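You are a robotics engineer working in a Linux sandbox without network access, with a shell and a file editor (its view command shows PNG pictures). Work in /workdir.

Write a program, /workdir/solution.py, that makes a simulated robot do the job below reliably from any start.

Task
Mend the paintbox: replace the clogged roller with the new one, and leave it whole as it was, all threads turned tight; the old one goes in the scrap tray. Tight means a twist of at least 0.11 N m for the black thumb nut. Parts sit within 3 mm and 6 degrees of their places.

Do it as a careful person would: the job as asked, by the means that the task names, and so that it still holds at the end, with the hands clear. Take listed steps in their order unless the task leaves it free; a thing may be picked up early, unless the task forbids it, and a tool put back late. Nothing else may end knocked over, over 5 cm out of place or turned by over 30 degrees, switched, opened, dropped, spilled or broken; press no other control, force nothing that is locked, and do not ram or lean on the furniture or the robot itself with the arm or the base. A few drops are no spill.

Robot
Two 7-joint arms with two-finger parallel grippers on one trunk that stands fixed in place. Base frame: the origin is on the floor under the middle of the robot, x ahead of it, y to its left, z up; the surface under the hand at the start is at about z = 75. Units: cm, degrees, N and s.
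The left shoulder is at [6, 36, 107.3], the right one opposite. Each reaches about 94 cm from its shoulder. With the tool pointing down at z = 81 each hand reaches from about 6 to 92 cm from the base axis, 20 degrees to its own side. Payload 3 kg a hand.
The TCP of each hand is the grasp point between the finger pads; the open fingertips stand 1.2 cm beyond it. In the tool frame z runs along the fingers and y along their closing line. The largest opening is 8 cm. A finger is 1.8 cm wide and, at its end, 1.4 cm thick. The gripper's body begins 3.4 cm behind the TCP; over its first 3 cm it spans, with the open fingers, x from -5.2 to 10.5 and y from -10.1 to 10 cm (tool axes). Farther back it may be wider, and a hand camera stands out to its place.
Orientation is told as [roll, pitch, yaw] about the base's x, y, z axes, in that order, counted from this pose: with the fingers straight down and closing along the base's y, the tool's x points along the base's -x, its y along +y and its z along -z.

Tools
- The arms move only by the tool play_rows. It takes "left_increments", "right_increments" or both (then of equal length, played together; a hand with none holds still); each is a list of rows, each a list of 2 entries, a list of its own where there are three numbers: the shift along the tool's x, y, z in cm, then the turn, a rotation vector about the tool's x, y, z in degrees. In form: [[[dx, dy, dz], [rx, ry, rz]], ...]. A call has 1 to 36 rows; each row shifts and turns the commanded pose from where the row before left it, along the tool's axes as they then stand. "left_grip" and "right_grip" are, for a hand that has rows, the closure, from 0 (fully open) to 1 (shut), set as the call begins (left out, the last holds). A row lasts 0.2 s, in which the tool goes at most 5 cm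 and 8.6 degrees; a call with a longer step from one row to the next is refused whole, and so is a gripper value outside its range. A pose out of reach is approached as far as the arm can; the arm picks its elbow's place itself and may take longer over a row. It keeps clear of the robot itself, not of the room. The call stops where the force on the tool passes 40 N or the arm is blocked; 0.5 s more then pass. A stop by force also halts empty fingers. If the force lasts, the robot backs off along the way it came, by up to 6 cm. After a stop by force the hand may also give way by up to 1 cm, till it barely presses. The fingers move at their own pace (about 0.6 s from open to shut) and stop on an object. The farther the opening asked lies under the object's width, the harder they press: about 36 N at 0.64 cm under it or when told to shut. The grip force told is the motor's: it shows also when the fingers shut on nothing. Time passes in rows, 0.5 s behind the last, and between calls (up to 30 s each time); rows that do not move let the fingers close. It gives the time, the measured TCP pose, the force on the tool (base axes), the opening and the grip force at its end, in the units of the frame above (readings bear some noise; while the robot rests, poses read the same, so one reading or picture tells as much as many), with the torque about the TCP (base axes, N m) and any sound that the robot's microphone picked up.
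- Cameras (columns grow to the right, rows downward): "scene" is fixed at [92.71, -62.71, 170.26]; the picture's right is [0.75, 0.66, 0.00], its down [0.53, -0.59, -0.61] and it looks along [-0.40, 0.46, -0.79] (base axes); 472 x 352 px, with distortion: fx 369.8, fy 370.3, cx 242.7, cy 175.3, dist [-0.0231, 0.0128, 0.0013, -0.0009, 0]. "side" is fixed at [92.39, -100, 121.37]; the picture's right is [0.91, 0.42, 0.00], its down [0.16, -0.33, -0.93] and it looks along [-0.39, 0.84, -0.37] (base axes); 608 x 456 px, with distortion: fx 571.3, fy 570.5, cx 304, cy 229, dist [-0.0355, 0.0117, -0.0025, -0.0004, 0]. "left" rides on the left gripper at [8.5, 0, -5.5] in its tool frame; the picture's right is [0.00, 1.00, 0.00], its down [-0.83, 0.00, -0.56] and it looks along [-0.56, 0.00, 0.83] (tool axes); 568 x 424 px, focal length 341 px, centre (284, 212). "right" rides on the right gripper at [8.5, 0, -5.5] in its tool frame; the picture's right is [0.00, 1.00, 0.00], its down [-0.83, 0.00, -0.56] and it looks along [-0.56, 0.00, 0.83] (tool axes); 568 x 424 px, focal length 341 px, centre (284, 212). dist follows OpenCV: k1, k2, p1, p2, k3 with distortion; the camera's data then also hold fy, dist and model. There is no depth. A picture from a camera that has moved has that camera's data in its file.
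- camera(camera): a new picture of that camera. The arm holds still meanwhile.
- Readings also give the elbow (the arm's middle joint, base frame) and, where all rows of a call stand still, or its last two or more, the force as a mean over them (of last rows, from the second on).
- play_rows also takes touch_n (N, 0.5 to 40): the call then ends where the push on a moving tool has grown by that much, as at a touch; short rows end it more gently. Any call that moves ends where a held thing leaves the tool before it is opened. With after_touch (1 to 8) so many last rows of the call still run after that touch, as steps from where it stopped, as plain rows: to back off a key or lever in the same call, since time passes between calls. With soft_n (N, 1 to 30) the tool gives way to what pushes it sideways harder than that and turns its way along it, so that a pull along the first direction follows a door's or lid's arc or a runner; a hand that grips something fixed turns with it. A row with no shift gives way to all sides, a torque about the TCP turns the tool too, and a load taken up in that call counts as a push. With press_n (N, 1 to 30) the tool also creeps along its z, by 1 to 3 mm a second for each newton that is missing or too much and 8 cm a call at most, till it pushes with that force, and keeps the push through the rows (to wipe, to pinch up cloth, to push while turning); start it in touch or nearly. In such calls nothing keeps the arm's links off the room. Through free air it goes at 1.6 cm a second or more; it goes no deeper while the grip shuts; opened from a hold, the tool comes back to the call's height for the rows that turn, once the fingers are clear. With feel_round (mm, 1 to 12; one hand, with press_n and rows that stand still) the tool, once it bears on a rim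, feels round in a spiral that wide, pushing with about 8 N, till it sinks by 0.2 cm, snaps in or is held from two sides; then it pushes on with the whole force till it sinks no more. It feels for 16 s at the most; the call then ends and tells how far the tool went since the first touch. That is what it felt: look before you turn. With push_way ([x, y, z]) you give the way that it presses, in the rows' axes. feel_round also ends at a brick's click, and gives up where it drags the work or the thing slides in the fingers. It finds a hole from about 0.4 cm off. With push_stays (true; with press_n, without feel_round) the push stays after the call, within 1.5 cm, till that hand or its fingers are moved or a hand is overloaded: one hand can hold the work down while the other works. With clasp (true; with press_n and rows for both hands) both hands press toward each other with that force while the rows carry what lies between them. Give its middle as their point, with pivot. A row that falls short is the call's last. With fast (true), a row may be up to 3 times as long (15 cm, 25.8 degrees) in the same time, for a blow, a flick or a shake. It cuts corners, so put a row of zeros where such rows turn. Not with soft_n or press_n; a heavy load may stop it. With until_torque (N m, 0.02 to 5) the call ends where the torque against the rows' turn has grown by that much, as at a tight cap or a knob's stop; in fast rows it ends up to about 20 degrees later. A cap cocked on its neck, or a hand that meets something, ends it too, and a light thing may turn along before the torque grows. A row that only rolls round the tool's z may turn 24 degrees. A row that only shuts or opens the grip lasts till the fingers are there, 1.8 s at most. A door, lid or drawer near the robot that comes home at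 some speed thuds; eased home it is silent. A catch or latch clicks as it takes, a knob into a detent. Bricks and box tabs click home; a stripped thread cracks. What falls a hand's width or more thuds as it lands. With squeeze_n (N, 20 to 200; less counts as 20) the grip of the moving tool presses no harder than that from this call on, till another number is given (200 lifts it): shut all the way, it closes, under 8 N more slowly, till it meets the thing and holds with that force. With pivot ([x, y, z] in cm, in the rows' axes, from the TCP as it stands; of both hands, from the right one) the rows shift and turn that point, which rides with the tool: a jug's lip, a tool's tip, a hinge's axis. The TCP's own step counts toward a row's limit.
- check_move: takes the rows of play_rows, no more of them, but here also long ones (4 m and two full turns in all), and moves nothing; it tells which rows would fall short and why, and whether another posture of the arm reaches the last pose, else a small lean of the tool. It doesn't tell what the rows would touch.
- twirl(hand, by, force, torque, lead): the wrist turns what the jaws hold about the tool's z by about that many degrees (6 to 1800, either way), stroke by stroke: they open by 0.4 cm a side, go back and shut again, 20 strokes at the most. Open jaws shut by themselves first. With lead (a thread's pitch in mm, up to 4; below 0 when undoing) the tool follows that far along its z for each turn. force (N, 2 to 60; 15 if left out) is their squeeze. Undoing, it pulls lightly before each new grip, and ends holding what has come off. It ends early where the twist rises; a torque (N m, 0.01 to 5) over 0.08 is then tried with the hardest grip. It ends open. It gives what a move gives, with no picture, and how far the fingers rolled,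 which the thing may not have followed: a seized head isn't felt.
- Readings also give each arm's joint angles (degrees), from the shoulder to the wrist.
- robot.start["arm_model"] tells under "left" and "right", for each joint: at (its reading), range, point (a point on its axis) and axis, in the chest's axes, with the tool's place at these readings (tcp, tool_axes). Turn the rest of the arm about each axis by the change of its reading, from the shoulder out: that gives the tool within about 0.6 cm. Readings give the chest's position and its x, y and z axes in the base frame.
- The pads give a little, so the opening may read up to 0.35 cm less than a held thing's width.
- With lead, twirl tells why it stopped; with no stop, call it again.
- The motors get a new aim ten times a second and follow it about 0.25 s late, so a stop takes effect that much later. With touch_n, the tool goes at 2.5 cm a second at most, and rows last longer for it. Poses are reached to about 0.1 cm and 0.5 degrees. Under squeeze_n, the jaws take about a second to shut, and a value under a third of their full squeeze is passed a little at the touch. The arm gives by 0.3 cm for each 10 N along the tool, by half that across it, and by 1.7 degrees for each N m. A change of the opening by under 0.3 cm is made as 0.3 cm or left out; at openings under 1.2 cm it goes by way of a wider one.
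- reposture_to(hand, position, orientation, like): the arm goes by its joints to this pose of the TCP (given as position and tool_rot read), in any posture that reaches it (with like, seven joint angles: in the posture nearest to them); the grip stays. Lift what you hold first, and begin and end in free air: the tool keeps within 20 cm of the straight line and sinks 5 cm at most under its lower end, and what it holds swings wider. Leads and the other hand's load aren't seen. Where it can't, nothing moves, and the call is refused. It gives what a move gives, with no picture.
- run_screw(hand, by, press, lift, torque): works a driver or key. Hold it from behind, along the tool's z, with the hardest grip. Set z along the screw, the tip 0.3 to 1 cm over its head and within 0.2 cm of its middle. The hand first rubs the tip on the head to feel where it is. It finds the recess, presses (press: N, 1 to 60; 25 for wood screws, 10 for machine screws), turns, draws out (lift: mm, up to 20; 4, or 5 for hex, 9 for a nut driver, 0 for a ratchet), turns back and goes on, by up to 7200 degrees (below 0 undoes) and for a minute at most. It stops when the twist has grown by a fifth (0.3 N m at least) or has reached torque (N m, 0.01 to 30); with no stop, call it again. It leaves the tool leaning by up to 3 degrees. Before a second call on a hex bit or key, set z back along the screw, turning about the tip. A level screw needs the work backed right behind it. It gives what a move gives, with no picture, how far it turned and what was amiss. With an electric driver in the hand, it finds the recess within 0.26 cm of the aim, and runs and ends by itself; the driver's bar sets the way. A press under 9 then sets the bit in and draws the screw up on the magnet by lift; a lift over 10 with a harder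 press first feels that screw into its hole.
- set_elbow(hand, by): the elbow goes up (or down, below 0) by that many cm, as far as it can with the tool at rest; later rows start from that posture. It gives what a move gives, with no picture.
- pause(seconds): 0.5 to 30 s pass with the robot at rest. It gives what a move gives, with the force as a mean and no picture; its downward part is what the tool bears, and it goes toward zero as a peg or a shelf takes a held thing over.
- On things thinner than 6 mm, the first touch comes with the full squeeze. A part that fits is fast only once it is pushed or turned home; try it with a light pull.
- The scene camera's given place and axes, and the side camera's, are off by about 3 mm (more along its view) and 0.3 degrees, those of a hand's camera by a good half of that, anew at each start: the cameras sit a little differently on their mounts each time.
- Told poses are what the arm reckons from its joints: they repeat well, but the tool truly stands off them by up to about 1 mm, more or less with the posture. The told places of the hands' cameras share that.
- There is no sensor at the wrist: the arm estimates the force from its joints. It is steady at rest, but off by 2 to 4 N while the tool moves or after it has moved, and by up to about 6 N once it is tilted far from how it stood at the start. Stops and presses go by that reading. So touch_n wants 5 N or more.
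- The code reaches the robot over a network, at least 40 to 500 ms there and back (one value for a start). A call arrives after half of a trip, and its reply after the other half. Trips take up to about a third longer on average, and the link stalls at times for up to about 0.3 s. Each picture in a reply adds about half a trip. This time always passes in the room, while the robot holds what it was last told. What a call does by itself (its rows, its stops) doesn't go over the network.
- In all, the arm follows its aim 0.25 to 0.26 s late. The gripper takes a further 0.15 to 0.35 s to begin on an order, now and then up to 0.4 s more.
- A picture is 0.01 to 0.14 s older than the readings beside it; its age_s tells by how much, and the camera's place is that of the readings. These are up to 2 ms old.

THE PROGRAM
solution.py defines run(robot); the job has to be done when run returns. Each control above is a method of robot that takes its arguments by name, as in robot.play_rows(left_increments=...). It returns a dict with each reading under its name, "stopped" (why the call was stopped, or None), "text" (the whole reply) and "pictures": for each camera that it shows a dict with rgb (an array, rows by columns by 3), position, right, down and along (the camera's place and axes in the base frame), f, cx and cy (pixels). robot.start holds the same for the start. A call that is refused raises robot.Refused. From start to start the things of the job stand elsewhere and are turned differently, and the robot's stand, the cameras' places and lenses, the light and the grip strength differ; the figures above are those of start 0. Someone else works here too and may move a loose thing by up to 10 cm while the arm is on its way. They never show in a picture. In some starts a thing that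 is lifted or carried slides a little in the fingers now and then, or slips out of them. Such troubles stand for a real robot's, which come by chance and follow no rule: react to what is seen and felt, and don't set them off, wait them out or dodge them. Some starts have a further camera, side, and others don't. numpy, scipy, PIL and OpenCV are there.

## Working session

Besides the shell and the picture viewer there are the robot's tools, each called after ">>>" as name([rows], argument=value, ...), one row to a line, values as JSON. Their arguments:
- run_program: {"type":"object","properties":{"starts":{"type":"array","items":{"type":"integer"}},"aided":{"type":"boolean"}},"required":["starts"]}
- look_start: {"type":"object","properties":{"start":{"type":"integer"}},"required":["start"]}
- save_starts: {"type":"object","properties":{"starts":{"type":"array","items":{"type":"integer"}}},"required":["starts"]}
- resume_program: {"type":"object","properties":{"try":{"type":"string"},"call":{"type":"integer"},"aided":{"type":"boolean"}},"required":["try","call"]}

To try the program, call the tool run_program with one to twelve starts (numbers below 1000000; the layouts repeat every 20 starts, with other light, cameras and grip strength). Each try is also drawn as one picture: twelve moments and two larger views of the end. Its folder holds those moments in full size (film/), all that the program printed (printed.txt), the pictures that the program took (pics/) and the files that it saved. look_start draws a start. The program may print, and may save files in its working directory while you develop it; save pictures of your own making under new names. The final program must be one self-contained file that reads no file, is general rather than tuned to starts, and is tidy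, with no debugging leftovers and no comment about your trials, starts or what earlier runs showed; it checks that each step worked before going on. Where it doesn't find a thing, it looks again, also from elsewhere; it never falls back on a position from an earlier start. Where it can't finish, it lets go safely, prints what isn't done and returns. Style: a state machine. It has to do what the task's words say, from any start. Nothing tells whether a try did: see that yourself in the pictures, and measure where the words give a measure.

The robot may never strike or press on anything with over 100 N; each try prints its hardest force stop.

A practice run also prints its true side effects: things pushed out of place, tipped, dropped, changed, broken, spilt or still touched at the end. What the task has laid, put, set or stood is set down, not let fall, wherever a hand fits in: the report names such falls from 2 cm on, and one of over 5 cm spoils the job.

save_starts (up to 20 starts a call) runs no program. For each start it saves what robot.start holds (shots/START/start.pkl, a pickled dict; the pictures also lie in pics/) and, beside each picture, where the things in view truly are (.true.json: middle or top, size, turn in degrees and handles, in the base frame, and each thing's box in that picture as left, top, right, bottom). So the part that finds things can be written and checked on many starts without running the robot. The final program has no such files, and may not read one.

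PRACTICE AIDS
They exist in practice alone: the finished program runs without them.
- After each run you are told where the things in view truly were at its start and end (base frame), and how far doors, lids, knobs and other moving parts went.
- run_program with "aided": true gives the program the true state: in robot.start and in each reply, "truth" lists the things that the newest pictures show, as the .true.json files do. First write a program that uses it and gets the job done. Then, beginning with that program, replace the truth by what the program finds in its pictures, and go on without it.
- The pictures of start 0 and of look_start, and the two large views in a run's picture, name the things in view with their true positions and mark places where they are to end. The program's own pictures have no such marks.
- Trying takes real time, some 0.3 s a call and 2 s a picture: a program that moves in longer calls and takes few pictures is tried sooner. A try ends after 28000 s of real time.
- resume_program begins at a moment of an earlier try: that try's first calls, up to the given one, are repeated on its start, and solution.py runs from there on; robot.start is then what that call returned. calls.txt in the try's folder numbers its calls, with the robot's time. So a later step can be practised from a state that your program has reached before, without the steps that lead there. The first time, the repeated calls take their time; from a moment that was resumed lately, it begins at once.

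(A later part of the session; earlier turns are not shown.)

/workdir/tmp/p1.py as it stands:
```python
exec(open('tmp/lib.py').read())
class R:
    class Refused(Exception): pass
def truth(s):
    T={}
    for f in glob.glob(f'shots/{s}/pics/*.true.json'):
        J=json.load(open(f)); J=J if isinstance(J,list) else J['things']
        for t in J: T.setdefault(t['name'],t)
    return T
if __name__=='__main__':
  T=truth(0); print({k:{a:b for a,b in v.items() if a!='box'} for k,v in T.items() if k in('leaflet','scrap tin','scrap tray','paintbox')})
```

```bash
cd /workdir; cat src/f_things.py src/z_debug.py build.py
```

```text
# ---------------------------------------------------------------- the things of the job

def held(depth, yaw):
    """A part's pose in the tool's frame, with the part's origin so far beyond the TCP."""
    return inverse(downward(depth * Z, yaw))


def spins(step):
    return [pose(turn=angle * Z) for angle in range(0, 360, step)]


class Thing:
    """Something that stands on the table and may hold parts.  It has no frame until it is found."""

    def __init__(self, name, bare, yaw, yaw_range):
        self.name, self.bare, self.yaw_range = name, bare, yaw_range
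        self.resting = upright(TABLE * Z, yaw)
        self.frame, self.parts = None, []

    def shape_with(self, parts):
        shape = Shape(self.bare.key or next((part.shape.key for part in parts), "wood"))
        shape.add(self.bare, np.eye(4))
        for part in parts:
            shape.add(part.shape, part.local)
        return shape

    @property
    def shape(self):
        return self.shape_with(self.parts)

    @property
    def levelled(self):
        return upright((*self.frame[:2, 3], TABLE), yaw_of(self.frame))


class Part:
    """A part of the paintbox.  Its local pose is told in the frame of what holds it.
    A part is astray where it has come to lie by mishap, until it is put down anew."""
    SQUEEZE = 30

    def __init__(self, name, shape, home):
        self.name, self.shape, self.home = name, shape, home
        self.holder, self.local, self.astray = None, home, False

    @property
    def frame(self):
        return self.holder.frame @ self.local

    @frame.setter
    def frame(self, frame):
        self.local = inverse(self.holder.frame) @ frame

    def give_to(self, holder, local, astray=False):
        if self.holder:
            self.holder.parts.remove(self)
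        holder.parts.append(self)
        self.holder, self.local, self.astray = holder, local, astray


class Nut(Part):
    WIDTH, OPENING, SQUEEZE, HOVER, REACH, YAW_PLAY = 2.15, 2.75, 20, 2.0, 0.0, 0
    GRIPS = [held(0.75, 0)]
    LYING = [(pose(NUT_HALF * Z), 0)]
    THREAD, PITCH, SEATED = 0.6, 0.1, 0.17
    tight = True


class Cover(Part):
    WIDTH, OPENING, HOVER, REACH, YAW_PLAY = 3.35, 4.6, 2.3, 4.0, 6
    GRIPS = [held(1.95, 0), held(1.95, 180)]
    LYING = [(pose(), 90)]


class Roller(Part):
    WIDTH, OPENING, HOVER, REACH, YAW_PLAY = 3.15, 4.0, 3.0, 0.0, 10
    GRIPS = [held(0.4, -90), held(0.4, 90)]
    LYING = [(pose(DRUM_RADIUS * Z), 90), (pose(1.88 * Z, 37 * X), 180)]


class BareMat:
    """How far each point of the table lies from anything but bare mat, as a view shows it."""
    CELL, CORNER, CELLS = 0.5, np.array([15.0, -45.0]), (120, 200)

    def __init__(self, view):
        mat = cv2.morphologyEx(view.colours["mat"], cv2.MORPH_CLOSE, np.ones((7, 7)))
        self.points = self.CORNER + self.CELL * np.dstack(np.indices(self.CELLS))
        bare = sample(mat, view.project(np.dstack([self.points, np.full(self.CELLS, TABLE)]))) > 0.4
        self.clearance = self.CELL * cv2.distanceTransform(
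            np.pad(bare, 1).astype(np.uint8), cv2.DIST_L2, 5)[1:-1, 1:-1]

    def frames_for(self, part, box, shoulder):
        """Spot by spot, the poses in which the part can lie on bare mat, handy to the box."""
        spots = self.points[::5, ::5][self.clearance[::5, ::5] > 4.5]
        from_box, from_shoulder = (np.linalg.norm(spots - point[:2], axis=1) for point in (box, shoulder))
        costs = np.abs(from_box - 17) + 0.3 * np.abs(from_shoulder - 45)
        for spot in spots[np.argsort(costs)[:60]]:
            frames = [pose((*spot, TABLE)) @ spin @ part.LYING[0][0] for spin in spins(45)]
            ends = [place(frame, [part.REACH * X, -part.REACH * X])[:, :2] for frame in frames]
            clear = sample(self.clearance, ((np.array(ends) - self.CORNER) / self.CELL)[..., ::-1])
            yield [frame for frame, gaps in zip(frames, clear) if gaps.min() > 4.3]


# debugging aids (left out of the final build)
import time as _time
_TRUTH = {}
import builtins as _b
def _p(*a):
    if _TRUTH.get("offline"): return _b.print(*a)
    with open("log.txt", "a") as f: _b.print(*a, file=f)
def print(*a, **k):
    if not _TRUTH.get("offline"): _p("##", *a)
    _b.print(*a, **k)
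_NAMES = {"paintbox": "paintbox", "scrap tray": "scrap tray", "roller rest": "roller rest", "cover": "roller cover",
          "first nut": "black thumb nut", "second nut": "black thumb nut", "clogged roller": "clogged roller", "new roller": "new roller",
          "leaflet": "leaflet", "press": "rivet press ram"}
_COUNT = [0]
def _r(v, n=2): return np.round(np.asarray(v, float), n).tolist()
def log_text(text): _p("    " + text)
def log_call(arm, rows, options):
    r = arm.reading
    extra = " | ".join(l for l in r["text"].split("\n") if not l.startswith(("left_", "right_", "chest", "time")) and "allow" not in l)
    if extra and "as much as was asked" not in extra: _p("    !!", r["time"], extra[:300])
def log_posture(arm, joints): _p("    posture", arm.hand, _r(joints, 0), "->", _r(arm.read("joint angles"), 0), arm.reading["stopped"])
def log_look(arm, view, reply):
    _TRUTH["now"] = reply.get("truth") or []
    _COUNT[0] += 1
    import pickle, os
    ok, png = cv2.imencode(".png", reply["pictures"][arm.hand]["rgb"])
    with open("view_%03d.pkl" % _COUNT[0], "wb") as f:
        pickle.dump(dict(png=png, f=view.focus, centre=view.centre, tool=view.tool, mount=view.mount, opening=arm.opening, tint=view.tint, truth=_TRUTH["now"], hand=arm.hand), f)
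def log_state(job, state):
    again, _TRUTH["state"] = _TRUTH.get("state") == state.__name__, state.__name__
    if not again:
        _p("%.0f %s %s %s" % (max(a.reading["time"] for a in job.arms), state.__name__.upper(), job.part.name if job.part else "", job.arm.hand))
def _truth(thing, frame):
    found = [t for t in _TRUTH.get("now", []) if t["name"] == _NAMES.get(thing.name) and "centre" in t]
    if not found: return ""
    t = min(found, key=lambda t: np.linalg.norm(np.array(t["centre"][:2]) - frame[:2, 3]))
    return "T%s %s/%s" % (t["centre"], t.get("yaw"), t.get("tilt"))
def log_fit(job, thing, fit, what):
    extra = ""
    if what == "in hand":
        local = inverse(job.hand.frame) @ fit.frame
        extra = "grip %s %s" % (_r(local[:3, 3], 3), _r(rotation_vector(local @ inverse(job.grip)), 1))
    if what == "seated":
        off = inverse(job.box.frame @ thing.local) @ fit.frame
        extra = "off %s %s" % (_r(off[:3, 3]), _r(rotation_vector(off), 1))
    _p("    v%d %s %s %s yaw %.1f s%.2f c%.2f v%.2f m%.2f %s %s" % (_COUNT[0], what, thing.name, _r(fit.frame[:3, 3]), yaw_of(fit.frame), fit.support, fit.colour, fit.shown, fit.merit, extra, _truth(thing, fit.frame)))
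def log_gauge(job, views, shape, others, before):
    if len(views) < 2: return
    B = job.box.frame
    _p("    v%d gauge %s yaw %.2f tilt %s moved %s sup %s whole %.2f %s" % (_COUNT[0], _r(B[:3, 3], 3), yaw_of(B), _r(B[:2, 2] * 57.3), _r((B - before)[:3, 3], 3), [round(Fit(v, shape, B, others).support, 2) for v in views],
          Fit(views[-1], job.box.shape, B, job.low_things(job.box, *job.box.parts)).support, _truth(job.box, B)))
def log_plan(job, plan): _p("    plan", plan.arm.hand, "room %.1f" % plan.room, "joints", _r(plan.joints, 0), "stroke", plan.stance.stroke, "cpu %.0f" % _time.process_time())
def log_calibration(job, views):
    arm = job.arm
    _p("    mount", _r((arm.mount - TOLD_MOUNT)[:3, 3]), _r(rotation_vector(arm.mount @ inverse(TOLD_MOUNT))), "box", _r(job.box.frame[:3, 3]),
          [_r((refine([v], job.box.shape, job.box.frame, np.array([1, 1, .2, 0, 0, 2])) - job.box.frame)[:3, 3]) for v in views], _truth(job.box, job.box.frame))
def log_pose(job, goal, what):
    arm = job.arm
    _p("    %s err %s %s F %s open %.2f" % (what, _r((arm.tool - goal)[:3, 3]), _r(rotation_vector(arm.tool @ inverse(goal)), 1), _r(arm.read("force"), 1), arm.opening))
def log_torque(job, what):
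    arm = job.arm
    _TRUTH["tq"] = _TRUTH.get("tq", "") + " %s T%.2f G%.0f Fz%.1f" % (what, arm.read("ft_torque")[2], arm.read("grasp_force"), arm.read("force")[2])
    if what == "opened": _p("   ", _TRUTH.pop("tq"))
import glob, sys
final = 'final' in sys.argv
text = ''
for f in sorted(glob.glob('/workdir/src/[a-z]_*.py')):
    if final and 'z_debug' in f: continue
    text += open(f).read()
if final: text = ''.join(l for l in text.splitlines(True) if not l.rstrip().endswith('# DEBUG'))
compile(text, 'solution.py', 'exec')
open('/workdir/solution.py', 'w').write(text)
print(len(text.splitlines()), 'lines; longest', max(map(len, text.splitlines())))
```

```bash
cd /workdir; cat src/g_job.py | head -420
```

```text
# ---------------------------------------------------------------- the job

VANTAGES = [(50, 21), (42, 4), (46, 34), (58, 8)]
STROKES = (270, 180, 90)
FOUND, SEEN = 0.5, 0.45
BOX_PLAY = np.array([0, 0, 0.3, 0.3, 0.3, 0])
TIGHT_TWIST, FIRM_SQUEEZE, HARD_SQUEEZE = 0.11, 28, 36
SEARCH_Z = 97.0
MOST_TROUBLES = 20

Stance = collections.namedtuple("Stance", "room way local stroke")
Plan = collections.namedtuple("Plan", "room arm joints grip stance")


class Job:
    """The state machine.  Each state is a method that returns the next one."""

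    def __init__(self, robot):
        self.robot = robot
        self.arms = [Arm(robot, "left"), Arm(robot, "right")]
        self.table, self.hand = Thing("table", Shape(), 0, 0), Thing("hand", Shape(), 0, 0)
        self.table.frame = np.eye(4)
        self.box, self.tray = Thing("paintbox", BODY, 90, 90), Thing("scrap tray", TRAY, 0, 45)
        self.rest = Thing("roller rest", REST, 90, 90)
        self.leaflet, self.press = Thing("leaflet", LEAFLET, 0, 20), Thing("press", PRESS, 0, 0)
        self.cover = Cover("cover", COVER, pose(BODY_TOP * Z))
        self.old = Roller("clogged roller", OLD_ROLLER, pose(AXLE_Z * Z))
        self.new = Roller("new roller", NEW_ROLLER, pose(AXLE_Z * Z))
        self.nuts = [Nut(name, NUT, pose((side * STUD_X, 0, COVER_TOP + NUT_HALF)))
                     for name, side in (("first nut", -1), ("second nut", 1))]
        for part in (self.old, self.cover, *self.nuts):
            part.give_to(self.box, part.home)
        self.new.give_to(self.rest, pose(REST_AXLE_Z * Z))
        self.part = self.target = self.grip = self.stance = self.mat = self.trouble = self.lost = None
        self.heights, self.twists, self.turned = [], [], 0.0
        self.failed_puts, self.grip_is_known = 0, True

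    def run(self):
        state, troubles = self.survey, 0
        while state:
            try:
                log_state(self, state)  # DEBUG
                state = state()
            except (Trouble, self.robot.Refused) as trouble:
                print(f"Trouble in state {state.__name__}: {trouble}")
                self.trouble, troubles = trouble, troubles + 1
                state = None if state == self.give_up else (
                    self.recover if troubles <= MOST_TROUBLES else self.give_up)
        undone = [f"the {part.name} isn't done" for part, _ in self.tasks()]
        print("Not finished: " + "; ".join(undone) if undone else "The paintbox is mended.")

    # ------------------------------------------------------------ what is known

    def tasks(self):
        """The (part, where it goes) pairs that are due, in their order."""
        closing = (self.cover, *self.nuts)
        strays = [(part, self.table) for part in (self.new, *closing) if part.astray]
        scrap = [(self.old, self.tray)] if self.old.holder is not self.tray else []
        if self.new.holder is self.box:
            return strays + scrap + [(part, self.box) for part in closing if part.holder is not self.box
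                                     or part in self.nuts and not part.tight]
        return (strays + [(part, self.table) for part in closing[::-1] if part.holder is self.box]
                + scrap + [(self.new, self.box)])

    def low_things(self, *left_out):
        """The (shape, pose) pairs of the known things on the table and in the hand."""
        holders = [thing for thing in (self.box, self.tray, self.rest) if thing.frame is not None]
        parts = [part for holder in (*holders, self.table, self.hand) for part in holder.parts]
        return ([(thing.bare, thing.frame) for thing in holders if thing not in left_out]
                + [(part.shape, part.frame) for part in parts if part not in left_out])

    def planner(self, arm):
        tall = [(thing.bare, thing.frame) for thing in (self.leaflet, self.press)
                if thing.frame is not None]
        return Planner(arm.chain, tall, self.low_things(self.part))

    # ------------------------------------------------------------ moving and looking

    def travel(self, goal, **options):
        way = self.planner(self.arm).route(self.arm.way, goal)
        if way.room < LEAST_ROOM / 2:
            raise Trouble("the arm has no free way")
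        self.arm.move(*way.corners, **options)

    def look(self):
        """A new view; it also tells how a held part sits in the fingers."""
        view = self.arm.look()
        self.hand.frame = view.tool
        for part in self.hand.parts:
            self.check_grip()
            ranges = (0, 0, 0.5, 0, 0, 0) if part in self.nuts else (0.5, 0, 0.5, 0, 10, 0)
            fit = match(view, part.shape, part.frame, ranges, view.tool[:3, :3],
                        play=np.array([0, 0.02, 0, 0.3, 0, 0.3]))
            log_fit(self, part, fit, "in hand")  # DEBUG
            self.grip_is_known = fit.support > 0.55
            if self.grip_is_known:
                part.frame = fit.frame
        return view

    @property
    def gripping(self):
        return abs(self.arm.opening - self.part.WIDTH) < 0.25

    def check_grip(self):
        if not self.gripping:
            raise Lost(self.part)

    def sight(self, thing, view, reach=1.2):
        """Finds a thing or a lying part again, near to where it was."""
        if isinstance(thing, Part):
            guess, yaw, play, left_out = thing.frame, thing.YAW_PLAY, 0.0, [thing]
        else:
            guess, yaw, play, left_out = thing.levelled, 6, BOX_PLAY, [thing, *thing.parts]
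        fit = match(view, thing.shape, guess, (reach, reach, 0, 0, 0, yaw),
                    others=self.low_things(*left_out), play=play)
        log_fit(self, thing, fit, "sight")  # DEBUG
        if fit.support < SEEN or fit.colour < 0.15:
            raise Lost(thing)
        thing.frame = fit.frame

    def gauge_box(self, views):
        """The box's pose from the edges of its body and nuts; the cover and the roller have play."""
        nuts = [nut for nut in self.nuts if nut.holder is self.box]
        shape, others = self.box.shape_with(nuts), self.low_things(self.box, *nuts)
        before = self.box.frame  # DEBUG
        self.box.frame = refine(views, shape, self.box.frame, BOX_PLAY + (0.3, 0.3, 0, 0, 0, 2),
                                others=others, reaches=(3, 2, 2))
        log_gauge(self, views, shape, others, before)  # DEBUG

    def line_up(self, thing, tool_pose):
        """Brings the hand just over its work, by a look from above and one from close by.
        The box is first seen with the hand turned across it.  Returns the close view."""
        above = at_height(tool_pose(), CARRY_Z)
        if thing is self.box:
            planner = self.planner(self.arm)
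            asides = [rolled(above, angle) for angle in sorted(
                (90, -90), key=lambda angle: abs(self.arm.chain.off_middle(rolled(above, angle))))]
            asides += [above @ pose(7 * side * Y) for side in (1, -1)] + [above]
            above = roomiest(planner.route(self.arm.way, aside) for aside in asides).tool
            if above is None:
                raise Trouble("the arm has no free way")
        self.travel(above)
        first = self.look()
        self.sight(thing, first)
        self.travel(shifted(tool_pose(), self.part.HOVER * Z))
        second = self.look()
        if thing is self.box:
            self.gauge_box([first, second])
            if Fit(second, thing.shape, thing.frame, self.low_things(thing, *thing.parts)).support < SEEN:
                raise Lost(thing)
        else:
            self.sight(thing, second, 0.5)
        return second

    # ------------------------------------------------------------ planning

    def best_stance(self, planner, way, holder, choices, grip):
        """The roomiest way for the hand to work on the part at one of its local poses in a holder;
        the choices come in groups, the better ones first."""
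        strokes = (0,) if self.part not in self.nuts else STROKES if holder is self.box else (90,)
        way, into_tool = Way(99.0, way.joints, way.tool, []), inverse(grip)

        def stances():
            for group, stroke in itertools.product(choices, strokes):
                tools = [(holder.frame @ local @ into_tool, local) for local in group]
                for tool, local in sorted(tools, key=lambda item: abs(planner.chain.off_middle(item[0]))):
                    visit = planner.visit(way, tool, stroke)
                    yield Stance(visit.room, visit, local, stroke)
        return roomiest(stances())

    def pick_stance(self, planner, way, grip):
        part = self.part
        choices = [[part.local @ spin for spin in spins(30)] if part in self.nuts else [part.local]]
        if part.holder is self.rest:
            choices.append([part.local @ pose(turn=lean * Y) for lean in (-18, 18)])
        return self.best_stance(planner, way, part.holder, choices, grip)

    def put_stance(self, planner, way, grip):
        part = self.part
        if self.target is self.table:
            choices = self.mat.frames_for(part, self.box.frame[:3, 3], planner.chain.shoulder)
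        elif self.target is self.tray:
            choices = [[pose(TRAY_FLOOR * Z) @ spin @ part.LYING[0][0] for spin in spins(45)]]
        elif part in self.nuts:
            choices = [[part.home @ spin for spin in spins(30)]]
        else:
            choices = [[part.home @ spin] for spin in spins(360 if part is self.cover else 180)]
        return self.best_stance(planner, way, self.target, choices, grip)

    def plans(self):
        """Ways to take the part and bring it to its target, those of the arm at work first."""
        for arm in sorted(self.arms, key=lambda arm: arm is not self.arm):
            planner = self.planner(arm)
            for joints, grip in itertools.product(arm.postures, self.part.GRIPS):
                pick = put = self.pick_stance(planner, Way(99.0, joints, arm.overview, []), grip)
                if pick.room >= LEAST_ROOM and not self.part.holder is self.target is self.box:
                    put = self.put_stance(planner, pick.way, grip)
                yield Plan(min(pick.room, put.room), arm, joints, grip, pick)

    # ------------------------------------------------------------ states: finding things

    def survey(self):
        """Both hands look over the table from high up, from further places while a thing is missing."""
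        for arm in self.arms:
            arm.move(at_height(arm.aim, HIGH_Z), arm.parked)
        merits = dict.fromkeys((self.box, self.rest, self.tray, self.leaflet, self.press), FOUND)
        for x, y in VANTAGES:
            missing = [thing for thing, merit in merits.items() if merit <= FOUND]
            for arm in self.arms if missing else ():
                arm.move(downward((x, y * arm.side, HIGH_Z), 0, 20))
                view = arm.look()
                arm.move(arm.parked)
                for thing in missing:
                    for fit in find(view, thing.shape, thing.resting, thing.yaw_range)[:1]:
                        log_fit(self, thing, fit, "survey")  # DEBUG
                        if fit.merit > merits[thing]:
                            merits[thing], thing.frame = fit.merit, fit.frame
        for thing in (self.box, self.rest, self.tray):
            if thing.frame is None:
                print(f"The {thing.name} wasn't found.")
                return None
        return self.choose

    def choose(self):
        """Takes the next task, with a new look over the table."""
        self.travel(self.arm.overview)
        self.mat = BareMat(self.look())
        if not self.tasks():
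            return self.finish
        self.part, self.target = self.tasks()[0]
        self.failed_puts = 0
        return self.plan

    def plan(self):
        """Picks the arm, its posture and its grip for the task."""
        plan = roomiest(self.plans())
        if plan.room < LEAST_ROOM:
            raise Trouble(f"neither arm has room to move the {self.part.name}")
        log_plan(self, plan)  # DEBUG
        if plan.arm is not self.arm:
            self.travel(self.arm.parked)
            self.arm = plan.arm
        self.travel(self.arm.overview, opening=self.part.OPENING)
        self.arm.take_posture(plan.joints)
        if not self.arm.calibrated:
            return self.calibrate
        self.grip, self.stance, self.part.local = plan.grip, plan.stance, plan.stance.local
        return self.approach

    def calibrate(self):
        """Finds how the camera truly sits on the hand, by rolling the hand over the box."""
        arm, planner = self.arm, self.planner(self.arm)
        middles = sorted((downward(at_height(self.box.frame, CARRY_Z + 0.5)[:3, 3], yaw)
                          for yaw in range(0, 360, 30)), key=lambda tool: abs(arm.chain.off_middle(tool)))
        stance = roomiest(Stance(planner.visit(arm.way, middle, stroke).room, None, middle, stroke)
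                          for stroke in STROKES for middle in middles)
        if stance.room < LEAST_ROOM:
            raise Trouble("the hand has no room over the paintbox")
        self.travel(stance.local)
        views, frames = [], []
        for share in (-1 / 2, 1 / 3, 1 / 3, 1 / 3):
            arm.roll(share * stance.stroke)
            views.append(self.look())
            self.sight(self.box, views[-1])
            frames.append(self.box.frame)
        arm.roll(-stance.stroke / 2)
        if max(apart(frame, frames[0]) for frame in frames) > 1.2:
            raise Lost(self.box)
        arm.mount, self.box.frame = calibrate(views, self.box.shape, frames, ())
        arm.calibrated = True
        log_calibration(self, views)  # DEBUG
        return self.plan

    # ------------------------------------------------------------ states: taking a part

    def approach(self):
        """Brings the open fingers down round the part."""
        part, arm = self.part, self.arm

        def tool_pose():
            return part.frame @ inverse(self.grip)
        self.line_up(self.box if part.holder is self.box else part, tool_pose)
        if abs(arm.lower(tool_pose(), 0.5, 8)) > 0.25:
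            raise Trouble(f"the fingers met something beside the {part.name}")
        log_pose(self, tool_pose(), "at part")  # DEBUG
        if part not in self.nuts or part.holder is not self.box:
            return self.grasp
        arm.roll(self.stance.stroke / 2 * (-1 if self.target is self.box else 1))
        self.heights, self.twists, self.turned = [], [], 0.0
        return self.screw if self.target is self.box else self.unscrew

    def grasp(self):
        """Shuts the fingers.  A nut is gripped twice, crosswise, which centres it on the hand."""
        part, arm = self.part, self.arm
        if part in self.nuts:
            arm.roll(-45)
            arm.shut(part.SQUEEZE)
            self.check_grip()
            centred = self.look().tool
            arm.open(part.OPENING)
            arm.roll(90)
        arm.shut(part.SQUEEZE)
        self.check_grip()
        if part in self.nuts:
            self.grip = shifted(self.grip, X * (inverse(self.look().tool) @ centred)[0, 3])
        return self.lift

    def nut_height(self):
        """How far the nut between the fingers stands above its seat; the hand follows it."""
        nut, view, before = self.part, self.look(), self.box.frame
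        rest = [part for part in self.box.parts if part is not nut]
        self.box.frame = refine([view], self.box.shape_with(rest), before, np.array([0.2, 0.2, 0, 0, 0, 3]),
                                others=[(NUT, nut.frame)], reaches=(6, 3, 2))
        guess = shifted(nut.frame, (view.tool - nut.frame)[:3, 3] * (1, 1, 0))
        fit = match(view, NUT, guess, (0, 0, 0.3, 0, 0, 0), others=self.low_things(nut))
        log_fit(self, nut, fit, "height")  # DEBUG
        log_text(f"box moved {_r((self.box.frame - before)[:3, 3])} {yaw_of(self.box.frame) - yaw_of(before):.1f} tool-stud {_r((view.tool - nut.frame)[:3, 3])}")  # DEBUG
        if fit.support < SEEN or abs(wrap(yaw_of(self.box.frame) - yaw_of(before))) > 4:
            raise Trouble(f"the {nut.name} or the paintbox has moved")
        nut.local = at_height(nut.local, (inverse(self.box.frame) @ fit.frame)[2, 3])
        return nut.local[2, 3] - nut.home[2, 3]

    def stroke(self, angle, squeeze, sink):
        level = at_height(self.arm.aim, (self.part.frame @ inverse(self.part.GRIPS[0]))[2, 3])
        if abs(level[2, 3] - self.arm.aim[2, 3]) > 0.08:
            self.arm.move(level)
        self.arm.shut(squeeze)
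        self.check_grip()
        self.arm.roll(angle, sink)
        self.turned += abs(angle)

    def unscrew(self):
        """One stroke that turns the nut up its stud, until it rises no more."""
        nut, arm = self.part, self.arm
        nut.tight = False
        height = self.nut_height()
        self.heights.append((self.turned, height))
        earlier = [height for turned, height in self.heights if turned <= self.turned - 450]
        log_text(f"turned {self.turned:.0f} height {height:.3f}")  # DEBUG
        if earlier and height - earlier[-1] < 0.05:
            if height < nut.THREAD - 0.15:
                raise Trouble(f"the {nut.name} doesn't turn")
            self.stroke(-45, nut.SQUEEZE, 0)
            return self.lift
        angle, squeeze = (self.stance.stroke, nut.SQUEEZE) if self.turned else (25, HARD_SQUEEZE)
        rise = min(angle / 360 * nut.PITCH, nut.THREAD - (height - self.heights[0][1]))
        self.stroke(-angle, squeeze, -max(rise, 0))
        arm.open(nut.OPENING)
        arm.roll(angle)
        return self.unscrew

    def lift(self):
        part, arm = self.part, self.arm
        self.hand.frame = arm.tool
        part.give_to(self.hand, self.grip)
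        arm.move(shifted(arm.aim, part.HOVER * Z), step=0.4)
        arm.move(at_height(arm.aim, CARRY_Z), step=2)
        self.look()
        return self.carry

    # ------------------------------------------------------------ states: putting a part

    def carry(self):
        """Brings the held part over its target."""
        part, arm = self.part, self.arm
        if self.target is self.box and (self.failed_puts > 1 or not self.grip_is_known):
            self.target = self.table
        self.stance = self.put_stance(self.planner(arm), arm.way, part.local)
        if self.stance.room < LEAST_ROOM / 2:
            raise Trouble(f"the hand has no room to put the {part.name} down")
        if self.target is self.table:
            self.travel(shifted(self.put_pose(), part.HOVER * Z))
            self.look()
        else:
            self.line_up(self.target, self.put_pose)
        if self.target is self.box and not self.grip_is_known:
            raise Trouble(f"the {part.name} has slid in the fingers")
        return self.set_on_stud if part in self.nuts and self.target is self.box else self.set_down

    def put_pose(self):
        return self.target.frame @ self.stance.local @ inverse(self.part.local)

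    def set_down(self):
        part, arm, goal = self.part, self.arm, self.put_pose()
        arm.move(shifted(goal, (part.HOVER - 0.3) * Z))
        log_pose(self, goal, "over")  # DEBUG
        left = arm.lower(shifted(goal, -0.25 * Z), 0.15, 6) - 0.25
        log_pose(self, goal, "down")  # DEBUG
        self.check_grip()
        if left > (0.3 if self.grip_is_known else 1.3):
            raise Trouble(f"the {part.name} met something {left:.1f} cm too high")
        part.give_to(self.target, self.stance.local)
        return self.release

    def set_on_stud(self):
        """Sets the nut on the stud and turns it backward till it sits on the thread's start."""
        nut, arm = self.part, self.arm
        goal = shifted(self.put_pose(), nut.THREAD * Z)
        arm.move(shifted(goal, 0.9 * Z))
        log_pose(self, goal, "over")  # DEBUG
        arm.lower(shifted(goal, -0.15 * Z), 0.15, 6)
        log_pose(self, goal, "down")  # DEBUG
        arm.roll(-self.stance.stroke / 2)
        log_pose(self, goal, "back")  # DEBUG
        self.check_grip()
        if arm.tool[2, 3] - goal[2, 3] > 0.15:
            raise Trouble(f"the {nut.name} didn't go onto its stud")
        nut.give_to(self.box, shifted(self.stance.local, nut.THREAD * Z))
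        self.heights, self.twists, self.turned = [], [], 0.0
        return self.screw

    def screw(self):
        """One light stroke that runs the nut down its stud, until the fingers slip on the seated nut."""
        nut, arm = self.part, self.arm
        height = self.nut_height()
        self.heights.append((self.turned, height))
        log_text(f"turned {self.turned:.0f} height {height:.3f}")  # DEBUG
```

```bash
cd /workdir; cat src/g_job.py | tail -n +421
```

```text
        if height < nut.SEATED and self.turned / 360 * nut.PITCH > min(nut.THREAD, self.heights[0][1]) + 0.02:
            return self.tighten
        earlier = [height for turned, height in self.heights if turned <= self.turned - 700]
        if earlier and height > max(nut.SEATED, earlier[-1] - 0.05):
            raise Trouble(f"the {nut.name} doesn't go down its stud")
        angle = self.stance.stroke
        self.stroke(angle, nut.SQUEEZE, min(angle / 360 * nut.PITCH, max(height, 0)))
        arm.open(nut.OPENING)
        arm.roll(-angle)
        return self.screw

    def tighten(self):
        """One firm stroke, and the twist that the nut then holds against the fingers."""
        nut, arm = self.part, self.arm
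        start = arm.aim
        self.stroke(46, FIRM_SQUEEZE if len(self.twists) < 3 else HARD_SQUEEZE, 0)
        loaded = arm.twist()
        arm.open(nut.OPENING)
        self.twists.append(loaded - arm.twist())
        arm.roll(wrap(yaw_of(arm.aim) - yaw_of(start)))
        height = self.nut_height()
        log_text(f"height {height:.3f} twist {self.twists[-1]:.2f} loaded {loaded:.2f}")  # DEBUG
        nut.tight = height < nut.SEATED and len(self.twists) > 1 and np.mean(self.twists[-2:]) >= TIGHT_TWIST
        if not nut.tight and len(self.twists) >= 8:
            raise Trouble(f"the {nut.name} doesn't get tight")
        return self.release if nut.tight else self.tighten

    def release(self):
        """Lets go, rises, and checks that the part lies where it should."""
        part, arm = self.part, self.arm
        arm.open(part.OPENING)
        arm.move(shifted(arm.aim, (part.HOVER + 0.7) * Z), step=0.7)
        view = self.look()
        if part.holder is not self.box:
            self.sight(part, view)
            return self.choose
        self.sight(self.box, view, 0.5)
        self.gauge_box([view])
        if not self.seat_fit(part, self.box, part.home, view):
            raise Lost(part)
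        return self.choose

    def seat_fit(self, part, holder, local, view):
        """The part's fit at this local pose in the holder, or None if it doesn't sit there."""
        seat = holder.frame @ local
        fit = match(view, part.shape, seat, (0.3, 0.3, 0.3, 0, 0, 0), others=self.low_things(part),
                    play=np.array([0, 0, 0, 2, 2, part.YAW_PLAY]))
        off = inverse(seat) @ fit.frame
        log_fit(self, part, fit, "seated")  # DEBUG
        near = np.linalg.norm(off[:3, 3]) < 0.3 and np.linalg.norm(rotation_vector(off)) < 5
        return fit if near and fit.support > SEEN and fit.colour > 0.15 else None

    # ------------------------------------------------------------ states: trouble and the end

    def recover(self):
        """Gets the hand clear of the work; what has gone from its place is then looked for."""
        part, arm = self.part, self.arm
        self.lost = self.trouble.thing if isinstance(self.trouble, Lost) else self.lost
        if part in self.hand.parts:
            arm.play([arm.aim] * 3)
            if not self.gripping:
                self.hand.frame, self.lost = arm.tool, part
                part.give_to(self.table, part.frame, astray=True)
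        if part and not self.hand.parts:
            arm.open(part.OPENING)
        arm.move(at_height(arm.aim, max(arm.aim[2, 3], CARRY_Z)), step=1)
        if self.lost:
            return self.search
        self.failed_puts += 1
        return self.carry if self.hand.parts else self.choose

    def search(self):
        """Looks for the lost thing from above its last place, then from all round it."""
        arm, lost = self.arm, self.lost
        last = lost.frame
        for shift, turn in itertools.product(((0, 0), (-14, 0), (0, 16), (0, -16), (14, 0)), (0, 90)):
            spot = downward((*(last[:2, 3] + shift), SEARCH_Z), 0)
            yaws = sorted(range(turn, 360, 180), key=lambda yaw: abs(arm.chain.off_middle(rolled(spot, -yaw))))
            way = self.planner(arm).route(arm.way, rolled(spot, -yaws[0]) @ pose(4 * X))
            if way.room > LEAST_ROOM:
                arm.move(*way.corners)
                view = self.look()
                if self.locate_part(lost, view) if isinstance(lost, Part) else self.locate(lost, view):
                    self.lost = None
                    return self.carry if self.hand.parts else self.choose
        print(f"The {lost.name} wasn't found.")
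        return self.give_up

    def locate(self, thing, view):
        """Finds a thing anywhere in the view; tells whether it is there."""
        others = self.low_things(self.box, self.tray, self.rest, *thing.parts) if self.hand.parts else ()
        fits = [match(view, thing.shape, thing.levelled, (1.2, 1.2, 0, 0, 0, 6), others=others)]
        if fits[0].merit < 0.7:
            fits += find(view, thing.shape, thing.resting, thing.yaw_range, others)[:1]
        fit = max(fits, key=lambda fit: fit.merit - 0.02 * max(apart(fit.frame, thing.frame) - 12, 0))
        log_fit(self, thing, fit, "locate")  # DEBUG
        if fit.merit < FOUND or apart(fit.frame, thing.frame) > 25:
            return False
        thing.frame = fit.frame
        if thing is self.box and abs(wrap(yaw_of(fit.frame) - yaw_of(fits[0].frame))) > 90:
            thing.frame = fit.frame @ pose(turn=180 * Z)
        return True

    def locate_part(self, part, view):
        """Finds a part in a seat, or lying on the table or in the tray; tells whether it is there."""
        seats = [(self.rest, pose(REST_AXLE_Z * Z))] if part is self.new else []
        if part is not self.new or self.old.holder is not self.box:
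            seats += [(self.box, shifted(part.home, rise * Z))
                      for rise in ((0, 0.3, 0.6) if part in self.nuts else (0,))]
        holders = [holder for holder in (self.box, self.rest, self.tray) if self.locate(holder, view)]
        for holder, local in seats:
            if holder in holders and self.seat_fit(part, holder, local, view):
                part.give_to(holder, local)
                return True
        others = self.low_things(part)
        fits = [fit for lying, yaw_range in part.LYING
                for fit in find(view, part.shape, pose(TABLE * Z) @ lying, yaw_range, others)
                if all(apart(fit.frame, nut.frame) > 1.5 for nut in self.nuts if nut is not part)]
        for fit in sorted(fits, key=lambda fit: -fit.merit)[:1]:
            log_fit(self, part, fit, "lying")  # DEBUG
            if fit.merit > FOUND:
                if np.abs(place(inverse(self.tray.frame), fit.frame[:3, 3])[:2]).max() < 6:
                    fit = match(view, part.shape, shifted(fit.frame, TRAY_FLOOR * Z), (0.6, 0.6, 0, 0, 0, 0))
                    part.give_to(self.tray, inverse(self.tray.frame) @ fit.frame, part is not self.old)
                else:
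                    part.give_to(self.table, fit.frame, part is not self.old)
                return True
        return False

    def finish(self):
        self.travel(self.arm.parked)

    def give_up(self):
        """Sets down what the hand holds, lets go and gets clear."""
        arm = self.arm
        if self.hand.parts:
            self.target = self.table
            self.stance = self.put_stance(self.planner(arm), arm.way, self.part.local)
            if self.stance.room > 0:
                arm.move(*self.planner(arm).route(arm.way, at_height(self.put_pose(), CARRY_Z)).corners)
            arm.lower(at_height(arm.aim, TABLE + 1.3), 0.3, 8)
        if self.part:
            arm.open(self.part.OPENING)
        arm.move(at_height(arm.aim, max(arm.aim[2, 3], CARRY_Z + 4)), step=1)
        return None


def run(robot):
    Job(robot).run()
```

```bash
cd /workdir; cat tmp/lib.py; cat tmp/lg.sh; cat tmp/p2.py; ls runs | tail -15; nproc; free -g
```

```text
import sys, glob, pickle, json, time, os
sys.path.insert(0,'/workdir/tmp'); sys.path.insert(0,'/workdir/dev')
for _f in sorted(glob.glob('/workdir/src/[a-z]_*.py')): exec(compile(open(_f).read(),_f,'exec'))
_TRUTH['offline']=True
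from base import rot_of
def cam_of(p):
    C=np.eye(4); C[:3,0]=p['right']; C[:3,1]=p['down']; C[:3,2]=p['along']; C[:3,3]=p['position']
    u,_,v=np.linalg.svd(C[:3,:3]); C[:3,:3]=u@v; return C
NOM=np.eye(4); NOM[:3,0]=[0,1,0]; NOM[:3,2]=[-.5625,0,.8268]; NOM[:3,1]=np.cross(NOM[:3,2],NOM[:3,0]); NOM[:3,3]=[8.5,0,-5.52]
def getview(f,opening=None,tint=None):
    p=pickle.load(open(f,'rb')); C=cam_of(p); h=p.get('hand'); r=p.get('read',{})
    if h and h+'_position' in r:
        T=np.eye(4); T[:3,:3]=rot_of(r[h+'_tool_rot']); T[:3,3]=r[h+'_position']; M=inverse(T)@C; op=r[h+'_opening']
    else: M=NOM.copy(); T=C@inverse(M); op=opening or 8
    v=View(p,T,M,op,tint); v.rgb=p['rgb']; v.truth=p.get('truth') or []
    return v
def tru(v,name):
    out=[]
    for t in v.truth:
        if t['name']==name:
            c=np.array(t['centre'],float)
            if name in('paintbox','scrap tray','roller rest','roller cover'): c[2]=t['foot_top_z'][0]
            out.append(upright(c,t['yaw']))
    return out
def draw(v,items,scale=2,others=(),crop=None):
    im=cv2.resize(np.ascontiguousarray(v.rgb[:,:,::-1]),None,fx=scale,fy=scale,interpolation=cv2.INTER_CUBIC)
    cs,_=cv2.findContours(cv2.resize(v.free,None,fx=scale,fy=scale).astype(np.uint8),cv2.RETR_LIST,cv2.CHAIN_APPROX_SIMPLE); cv2.drawContours(im,cs,-1,(255,0,255),1)
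    for sh,T in items:
        e,m=v.features(sh,T,[i for i in list(items)+list(others) if i[1] is not T])
        if len(e):
            for q in (v.project(place(T,e[:,:3]))+.5)*scale-.5: cv2.circle(im,(int(round(q[0]*16)),int(round(q[1]*16))),16,(0,0,255),-1,cv2.LINE_AA,4)
    return im
def sheet(ims,out,cols):
    h=max(i.shape[0] for i in ims);w=max(i.shape[1] for i in ims); rows=(len(ims)+cols-1)//cols
    M=np.zeros((rows*h,cols*w,3),np.uint8)
    for k,i in enumerate(ims): M[(k//cols)*h:(k//cols)*h+i.shape[0],(k%cols)*w:(k%cols)*w+i.shape[1]]=i
    cv2.imwrite(out,M)
def whole(roller=OLD_ROLLER,nuts=(-1,1),cover=True):
    s=Shape('navy').add(BODY,np.eye(4))
    if roller: s.add(roller,pose(AXLE_Z*Z))
    if cover: s.add(COVER,pose(BODY_TOP*Z))
    for k in nuts: s.add(NUT,pose((k*STUD_X,0,COVER_TOP+NUT_HALF)))
    return s
S8=[21,24,26,27,28,30,31,33]
def rv(run,n):
    d=pickle.load(open(f'/workdir/runs/{run}/view_{n:03d}.pkl','rb')); rgb=cv2.imdecode(d['png'],1)
    v=View(dict(rgb=rgb,f=d['f'],cx=d['centre'][0]+.5,cy=d['centre'][1]+.5),d['tool'],d['mount'],d['opening'],d['tint']); v.rgb=rgb; v.truth=d['truth']; v.opening=d['opening']; return v
def show(run,ns,out='tmp/a.png',cols=3,scale=1):
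    sheet([cv2.resize(np.ascontiguousarray(rv(run,n).rgb[:,:,::-1]),None,fx=scale,fy=scale,interpolation=cv2.INTER_CUBIC) for n in ns],out,cols)
#!/bin/bash
# lg.sh run before after [nth trouble]
f=runs/$1/log.txt; n=$(grep -n "^## Trouble" $f | sed -n "${4:-1}p" | cut -d: -f1)
sed -n "$((n-$2)),$((n+$3))p" $f | grep -v "box moved" | cut -c1-${W:-190}
__name__='x'; exec(open('tmp/p1.py').read())
def log_text(t): pass
def setup(s,shift=None):
    r=R(); r.start=pickle.load(open(f'shots/{s}/start.pkl','rb')); J=Job(r); T=truth(s)
    J.box.frame=upright([*T['paintbox']['centre'][:2],75],T['paintbox']['yaw'])
    J.rest.frame=upright([*T['new roller']['centre'][:2],75],T['new roller']['yaw'])
    J.tray.frame=upright([*T['scrap tin']['top'][:2],75],T['scrap tin']['yaw'])
    if 'leaflet' in T: J.leaflet.frame=upright([*T['leaflet']['centre'][:2],75],T['leaflet']['yaw']+90)@pose((-9.6,0,0))
    if 'rivet press ram' in T: J.press.frame=pose([*T['rivet press ram']['centre'][:2],75])
    return J,T
class Mat(BareMat):
    def __init__(self,J):
        self.points = self.CORNER + self.CELL * np.dstack(np.indices(self.CELLS))
        P=np.dstack([self.points,np.full(self.CELLS,75.3)]); rx=J.press.frame[0,3] if J.press.frame is not None else 75
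        ry=J.press.frame[1,3] if J.press.frame is not None else 30
        bare=(P[...,0]>max(rx-44,26))&(P[...,0]<rx-14)&(P[...,1]>ry-47)
        for sh,f in J.low_things(): bare&=sh.distance(place(inverse(f),P))>1.2
        self.clearance = self.CELL * cv2.distanceTransform(np.pad(bare, 1).astype(np.uint8), cv2.DIST_L2, 5)[1:-1, 1:-1]
def simulate(J):
    out=[]
    while J.tasks():
        J.part,J.target=J.tasks()[0]; J.mat=Mat(J); t=time.time(); p=roomiest(J.plans())
        if p.room<LEAST_ROOM: out.append('FAIL %s'%J.part.name); break
        J.arm=p.arm; put=J.put_stance(J.planner(p.arm),p.stance.way,p.grip); pts,_,tool=p.arm.chain.forward(p.joints)
        sw=unit(np.cross(Z,tool[:3,3]-p.arm.chain.shoulder))@(pts[3]-p.arm.chain.shoulder)
        hi=max(c[2,3] for c in put.way.corners)
        out.append('%s%d:%.1f/%d%s%s'%(p.arm.hand[0].upper(),round(sw),p.room,max(p.stance.stroke,put.stroke),'^' if hi>90 else '',' (%.0fs)'%(time.time()-t) if time.time()-t>3 else ''))
        J.part.give_to(J.target,put.local)
    return ' '.join(out)
if len(sys.argv)<2:
  for s in range(20):
    J,T=setup(s); print(s,'L' if 'leaflet' in T else '-','P' if J.press.frame is not None else '-',simulate(J),flush=True)
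012_start28
013_start28
014_start0
014_start28
015_start28
016_start40
016_start41
016_start42
016_start43
016_start44
016_start45
016_start46
016_start47
016_start49
016_start50
2
               total        used        free      shared  buff/cache   available
Mem:               3           0           3           0           0           3
Swap:              0           0           0
```

```bash
cd /workdir; for r in runs/016_*; do echo $r; grep -E "twist|crack|!!" $r/log.txt | cut -c1-160 | head -20; done
```

```text
runs/016_start40
    height -0.085 twist 0.00 loaded -0.09
    height -0.067 twist -0.05 loaded -0.13
    height -0.102 twist -0.02 loaded -0.12
    height -0.130 twist 0.01 loaded -0.09
    height -0.107 twist 0.15 loaded 0.10
    height -0.123 twist 0.19 loaded 0.06
    height -0.032 twist 0.04 loaded -0.00
    height -0.024 twist 0.08 loaded 0.02
    height -0.059 twist 0.08 loaded 0.01
    height -0.047 twist 0.20 loaded 0.08
runs/016_start41
    !! 2.4 head pan, tilt: [5.2, 59.7]
    !! 6.8 head pan, tilt: [5.2, 59.7]
    !! 9.5 head pan, tilt: [5.2, 59.7]
    !! 10.6 head pan, tilt: [5.2, 59.7]
    !! 13.9 head pan, tilt: [5.2, 59.7]
    !! 26.8 head pan, tilt: [5.2, 59.7]
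    !! 27.9 head pan, tilt: [5.2, 59.7]
    !! 31.1 head pan, tilt: [5.2, 59.7]
    !! 47.0 head pan, tilt: [5.2, 59.7]
    !! 48.9 head pan, tilt: [5.2, 59.7]
    !! 51.2 head pan, tilt: [5.2, 59.7]
    !! 57.8 head pan, tilt: [5.2, 59.7]
    !! 59.9 head pan, tilt: [5.2, 59.7]
    !! 61.0 head pan, tilt: [5.2, 59.7]
    !! 63.8 head pan, tilt: [5.2, 59.7]
    !! 64.9 head pan, tilt: [5.2, 59.7]
    !! 67.8 head pan, tilt: [5.2, 59.7]
    !! 68.9 head pan, tilt: [5.2, 59.7]
    !! 71.9 head pan, tilt: [5.2, 59.7]
    !! 72.9 head pan, tilt: [5.2, 59.7]
runs/016_start42
    height 0.047 twist 0.08 loaded 0.17
    height 0.042 twist -0.04 loaded 0.04
    height 0.065 twist 0.06 loaded 0.12
    height 0.055 twist 0.07 loaded 0.25
    height 0.031 twist 0.15 loaded 0.20
    !! 898.6 stopped in row 4 (left hand): the held thing left the tool; the commanded pose is now the measured one
runs/016_start43
    height 0.126 twist 0.12 loaded -0.06
    height 0.160 twist 0.05 loaded -0.10
    height 0.128 twist 0.12 loaded -0.12
    height 0.146 twist 0.15 loaded -0.05
    height 0.033 twist 0.14 loaded 0.05
    height 0.033 twist 0.06 loaded -0.04
    height 0.023 twist 0.09 loaded -0.05
    height 0.011 twist 0.13 loaded 0.03
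runs/016_start44
    height 0.115 twist 0.06 loaded 0.21
    height 0.113 twist 0.14 loaded 0.24
    height 0.134 twist 0.13 loaded 0.23
    height 0.007 twist 0.15 loaded 0.23
    height 0.027 twist 0.07 loaded 0.20
runs/016_start45
runs/016_start46
    !! 497.4 stopped in row 6 (left hand): the held thing left the tool; the commanded pose is now the measured one
    !! 527.8 stops so far: 1, the hardest at 70 N | stopped in row 3 (left hand): the force on the tool passed its limit at 70 N (the readings are from after th
    !! 528.6 stops so far: 1, the hardest at 70 N
    !! 529.7 stops so far: 1, the hardest at 70 N
    !! 534.4 stops so far: 1, the hardest at 70 N
    !! 535.2 stops so far: 1, the hardest at 70 N
    !! 537.6 stops so far: 1, the hardest at 70 N
    !! 542.1 stops so far: 1, the hardest at 70 N
    !! 542.9 stops so far: 1, the hardest at 70 N
    !! 544.0 stops so far: 1, the hardest at 70 N
    !! 544.7 stops so far: 1, the hardest at 70 N
    !! 548.7 stops so far: 1, the hardest at 70 N
    !! 549.5 stops so far: 1, the hardest at 70 N
    !! 560.1 stops so far: 1, the hardest at 70 N
    !! 560.9 stops so far: 1, the hardest at 70 N
    !! 572.1 stops so far: 1, the hardest at 70 N
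    !! 572.8 stops so far: 1, the hardest at 70 N
    !! 581.8 stops so far: 1, the hardest at 70 N
    !! 582.5 stops so far: 1, the hardest at 70 N
    !! 584.4 stops so far: 1, the hardest at 70 N
runs/016_start47
runs/016_start49
    height 0.032 twist -0.02 loaded -0.01
    height 0.025 twist 0.06 loaded -0.00
    height 0.021 twist 0.04 loaded -0.01
    height 0.018 twist 0.21 loaded 0.15
    height -0.036 twist -0.00 loaded 0.03
    height -0.013 twist 0.14 loaded 0.09
    height -0.035 twist 0.09 loaded 0.04
runs/016_start50
    !! 608.3 stops so far: 1, the hardest at 103 N | stopped in row 3 (left hand): the force on the tool passed its limit at 103 N (the readings are from after 
    !! 609.2 stops so far: 1, the hardest at 103 N
    !! 611.2 stops so far: 1, the hardest at 103 N
    !! 615.3 stops so far: 1, the hardest at 103 N
    !! 616.3 stops so far: 1, the hardest at 103 N
    !! 617.7 stops so far: 1, the hardest at 103 N
    !! 621.6 stops so far: 1, the hardest at 103 N
    !! 622.6 stops so far: 1, the hardest at 103 N
    !! 624.7 stops so far: 2, the hardest at 104 N | stopped in row 3 (left hand): the force on the tool passed its limit at 104 N (the readings are from after 
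    !! 625.6 stops so far: 2, the hardest at 104 N
    !! 627.6 stops so far: 2, the hardest at 104 N
    !! 631.6 stops so far: 2, the hardest at 104 N
    !! 632.5 stops so far: 2, the hardest at 104 N
    !! 634.1 stops so far: 2, the hardest at 104 N
    !! 638.1 stops so far: 2, the hardest at 104 N
    !! 639.0 stops so far: 2, the hardest at 104 N
    !! 641.1 stops so far: 3, the hardest at 135 N | stopped in row 3 (left hand): the force on the tool passed its limit at 135 N (the readings are from after 
    !! 642.0 stops so far: 3, the hardest at 135 N
    !! 644.0 stops so far: 3, the hardest at 135 N
    !! 648.0 stops so far: 3, the hardest at 135 N
```

```bash
cd /workdir; sed -i 's/grep -v "box moved" | cut/grep -v -e "head pan" -e "stops so far: [0-9]*, the hardest at [0-9]* N$" | cut/' tmp/lg.sh; for s in 41 43 44 49; do echo == $s; grep "^##" runs/016_start$s/log.txt; done; echo; bash tmp/lg.sh 016_start41 22 14 1; echo ....;  bash tmp/lg.sh 016_start41 8 4 3; echo; bash tmp/lg.sh 016_start43 8 4 1
```

```text
== 41
## Trouble in state carry: the paintbox isn't where it was
## Trouble in state carry: the paintbox isn't where it was
## Trouble in state tighten: the first nut or the paintbox has moved
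## The paintbox is mended.
== 43
## Trouble in state screw: the second nut or the paintbox has moved
## The paintbox is mended.
== 44
## Trouble in state set_on_stud: the first nut didn't go onto its stud
## Trouble in state set_on_stud: the first nut didn't go onto its stud
## The paintbox is mended.
== 49
## Trouble in state approach: the first nut isn't where it was
## Trouble in state set_on_stud: the second nut didn't go onto its stud
## Trouble in state set_on_stud: the second nut didn't go onto its stud
## The paintbox is mended.

627 GRASP first nut left
640 LIFT first nut left
    v74 in hand first nut [52.46, 12.34, 83.69] yaw -105.0 s0.59 c0.97 v0.74 m0.58 grip [-0.088, 0.003, 0.773] [-0.0, 0.0, -0.0] T[52.5, 12.6, 83.7] 65.0/0
645 CARRY first nut left
    v75 in hand first nut [34.07, 3.97, 83.7] yaw -18.0 s0.77 c1.00 v0.74 m0.77 grip [-0.088, 0.009, 0.806] [-0.0, 0.0, -0.0] T[33.9, 4.1, 83.8] 152.0/0
    v75 sight paintbox [35.49, 8.8, 75.0] yaw 72.5 s0.81 c0.76 v0.94 m0.71  T[35.5, 9.0, 77.8] 72.0/0
    v76 in hand first nut [33.96, 3.9, 82.21] yaw -107.0 s0.62 c0.91 v0.74 m0.59 grip [-0.088, 0.015, 0.816] [-0.1, 0.0, -0.0] T[34.0, 4.2, 82.3] 63.0/0
    v76 gauge [35.482, 8.846, 75.055] yaw 72.26 tilt [0.02, 0.38] moved [-0.006, 0.046, 0.05] sup [0.85, 0.84] whole 0.40 T[35.5, 9.0, 77.8] 72.0/0
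## Trouble in state carry: the paintbox isn't where it was
656 RECOVER first nut left
659 SEARCH first nut left
    v77 in hand first nut [31.59, 8.84, 96.15] yaw -0.6 s0.66 c0.99 v0.74 m0.65 grip [-0.088, 0.02, 0.819] [-0.1, 0.0, -0.0] T[31.5, 9.0, 96.2] 170.0/0
    v77 locate paintbox [35.49, 8.75, 75.0] yaw 72.7 s0.76 c0.80 v1.00 m0.68  T[35.5, 9.0, 77.8] 72.0/0
664 CARRY first nut left
    v78 in hand first nut [34.11, 4.0, 83.66] yaw -17.1 s0.73 c1.00 v0.74 m0.73 grip [-0.088, 0.018, 0.809] [-0.1, 0.0, -0.0] T[34.0, 4.2, 83.7] 153.0/0
    v78 sight paintbox [35.47, 8.81, 75.02] yaw 72.5 s0.81 c0.76 v0.94 m0.70  T[35.5, 9.0, 77.8] 72.0/0
....
    v92 height first nut [33.93, 3.96, 80.18] yaw -108.1 s0.41 c0.95 v0.97 m0.40  T[33.8, 4.1, 80.2] -151.0/0
    box moved [-0.01, 0.01, -0.0] -0.1 tool-stud [0.14, 0.02, 0.76]
## Trouble in state tighten: the first nut or the paintbox has moved
843 RECOVER first nut left
847 CHOOSE first nut left

    v106 height second nut [45.68, -0.31, 80.79] yaw 78.2 s0.50 c0.83 v0.97 m0.45  T[45.7, -0.3, 80.7] -167.0/0
    box moved [-0.0, -0.01, 0.0] -0.0 tool-stud [0.06, 0.07, 0.71]
    turned 270 height 0.581
    v107 height second nut [45.69, -0.3, 80.71] yaw 78.1 s0.52 c0.85 v0.99 m0.48  T[45.7, -0.3, 80.6] -77.0/0
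    box moved [0.01, 0.01, 0.0] -0.1 tool-stud [0.05, 0.07, 0.65]
    turned 540 height 0.506
    v108 height second nut [45.7, -0.31, 80.65] yaw 78.1 s0.44 c0.84 v0.97 m0.41  T[45.7, -0.3, 80.6] 14.0/0
    box moved [0.0, -0.02, 0.0] -0.0 tool-stud [0.05, 0.09, 0.65]
## Trouble in state screw: the second nut or the paintbox has moved
969 RECOVER second nut right
972 CHOOSE second nut right
980 PLAN second nut right
    plan right room 11.2 joints [46.0, 7.0, -16.0, 93.0, 12.0, 97.0, 30.0] stroke 270 cpu 49
```

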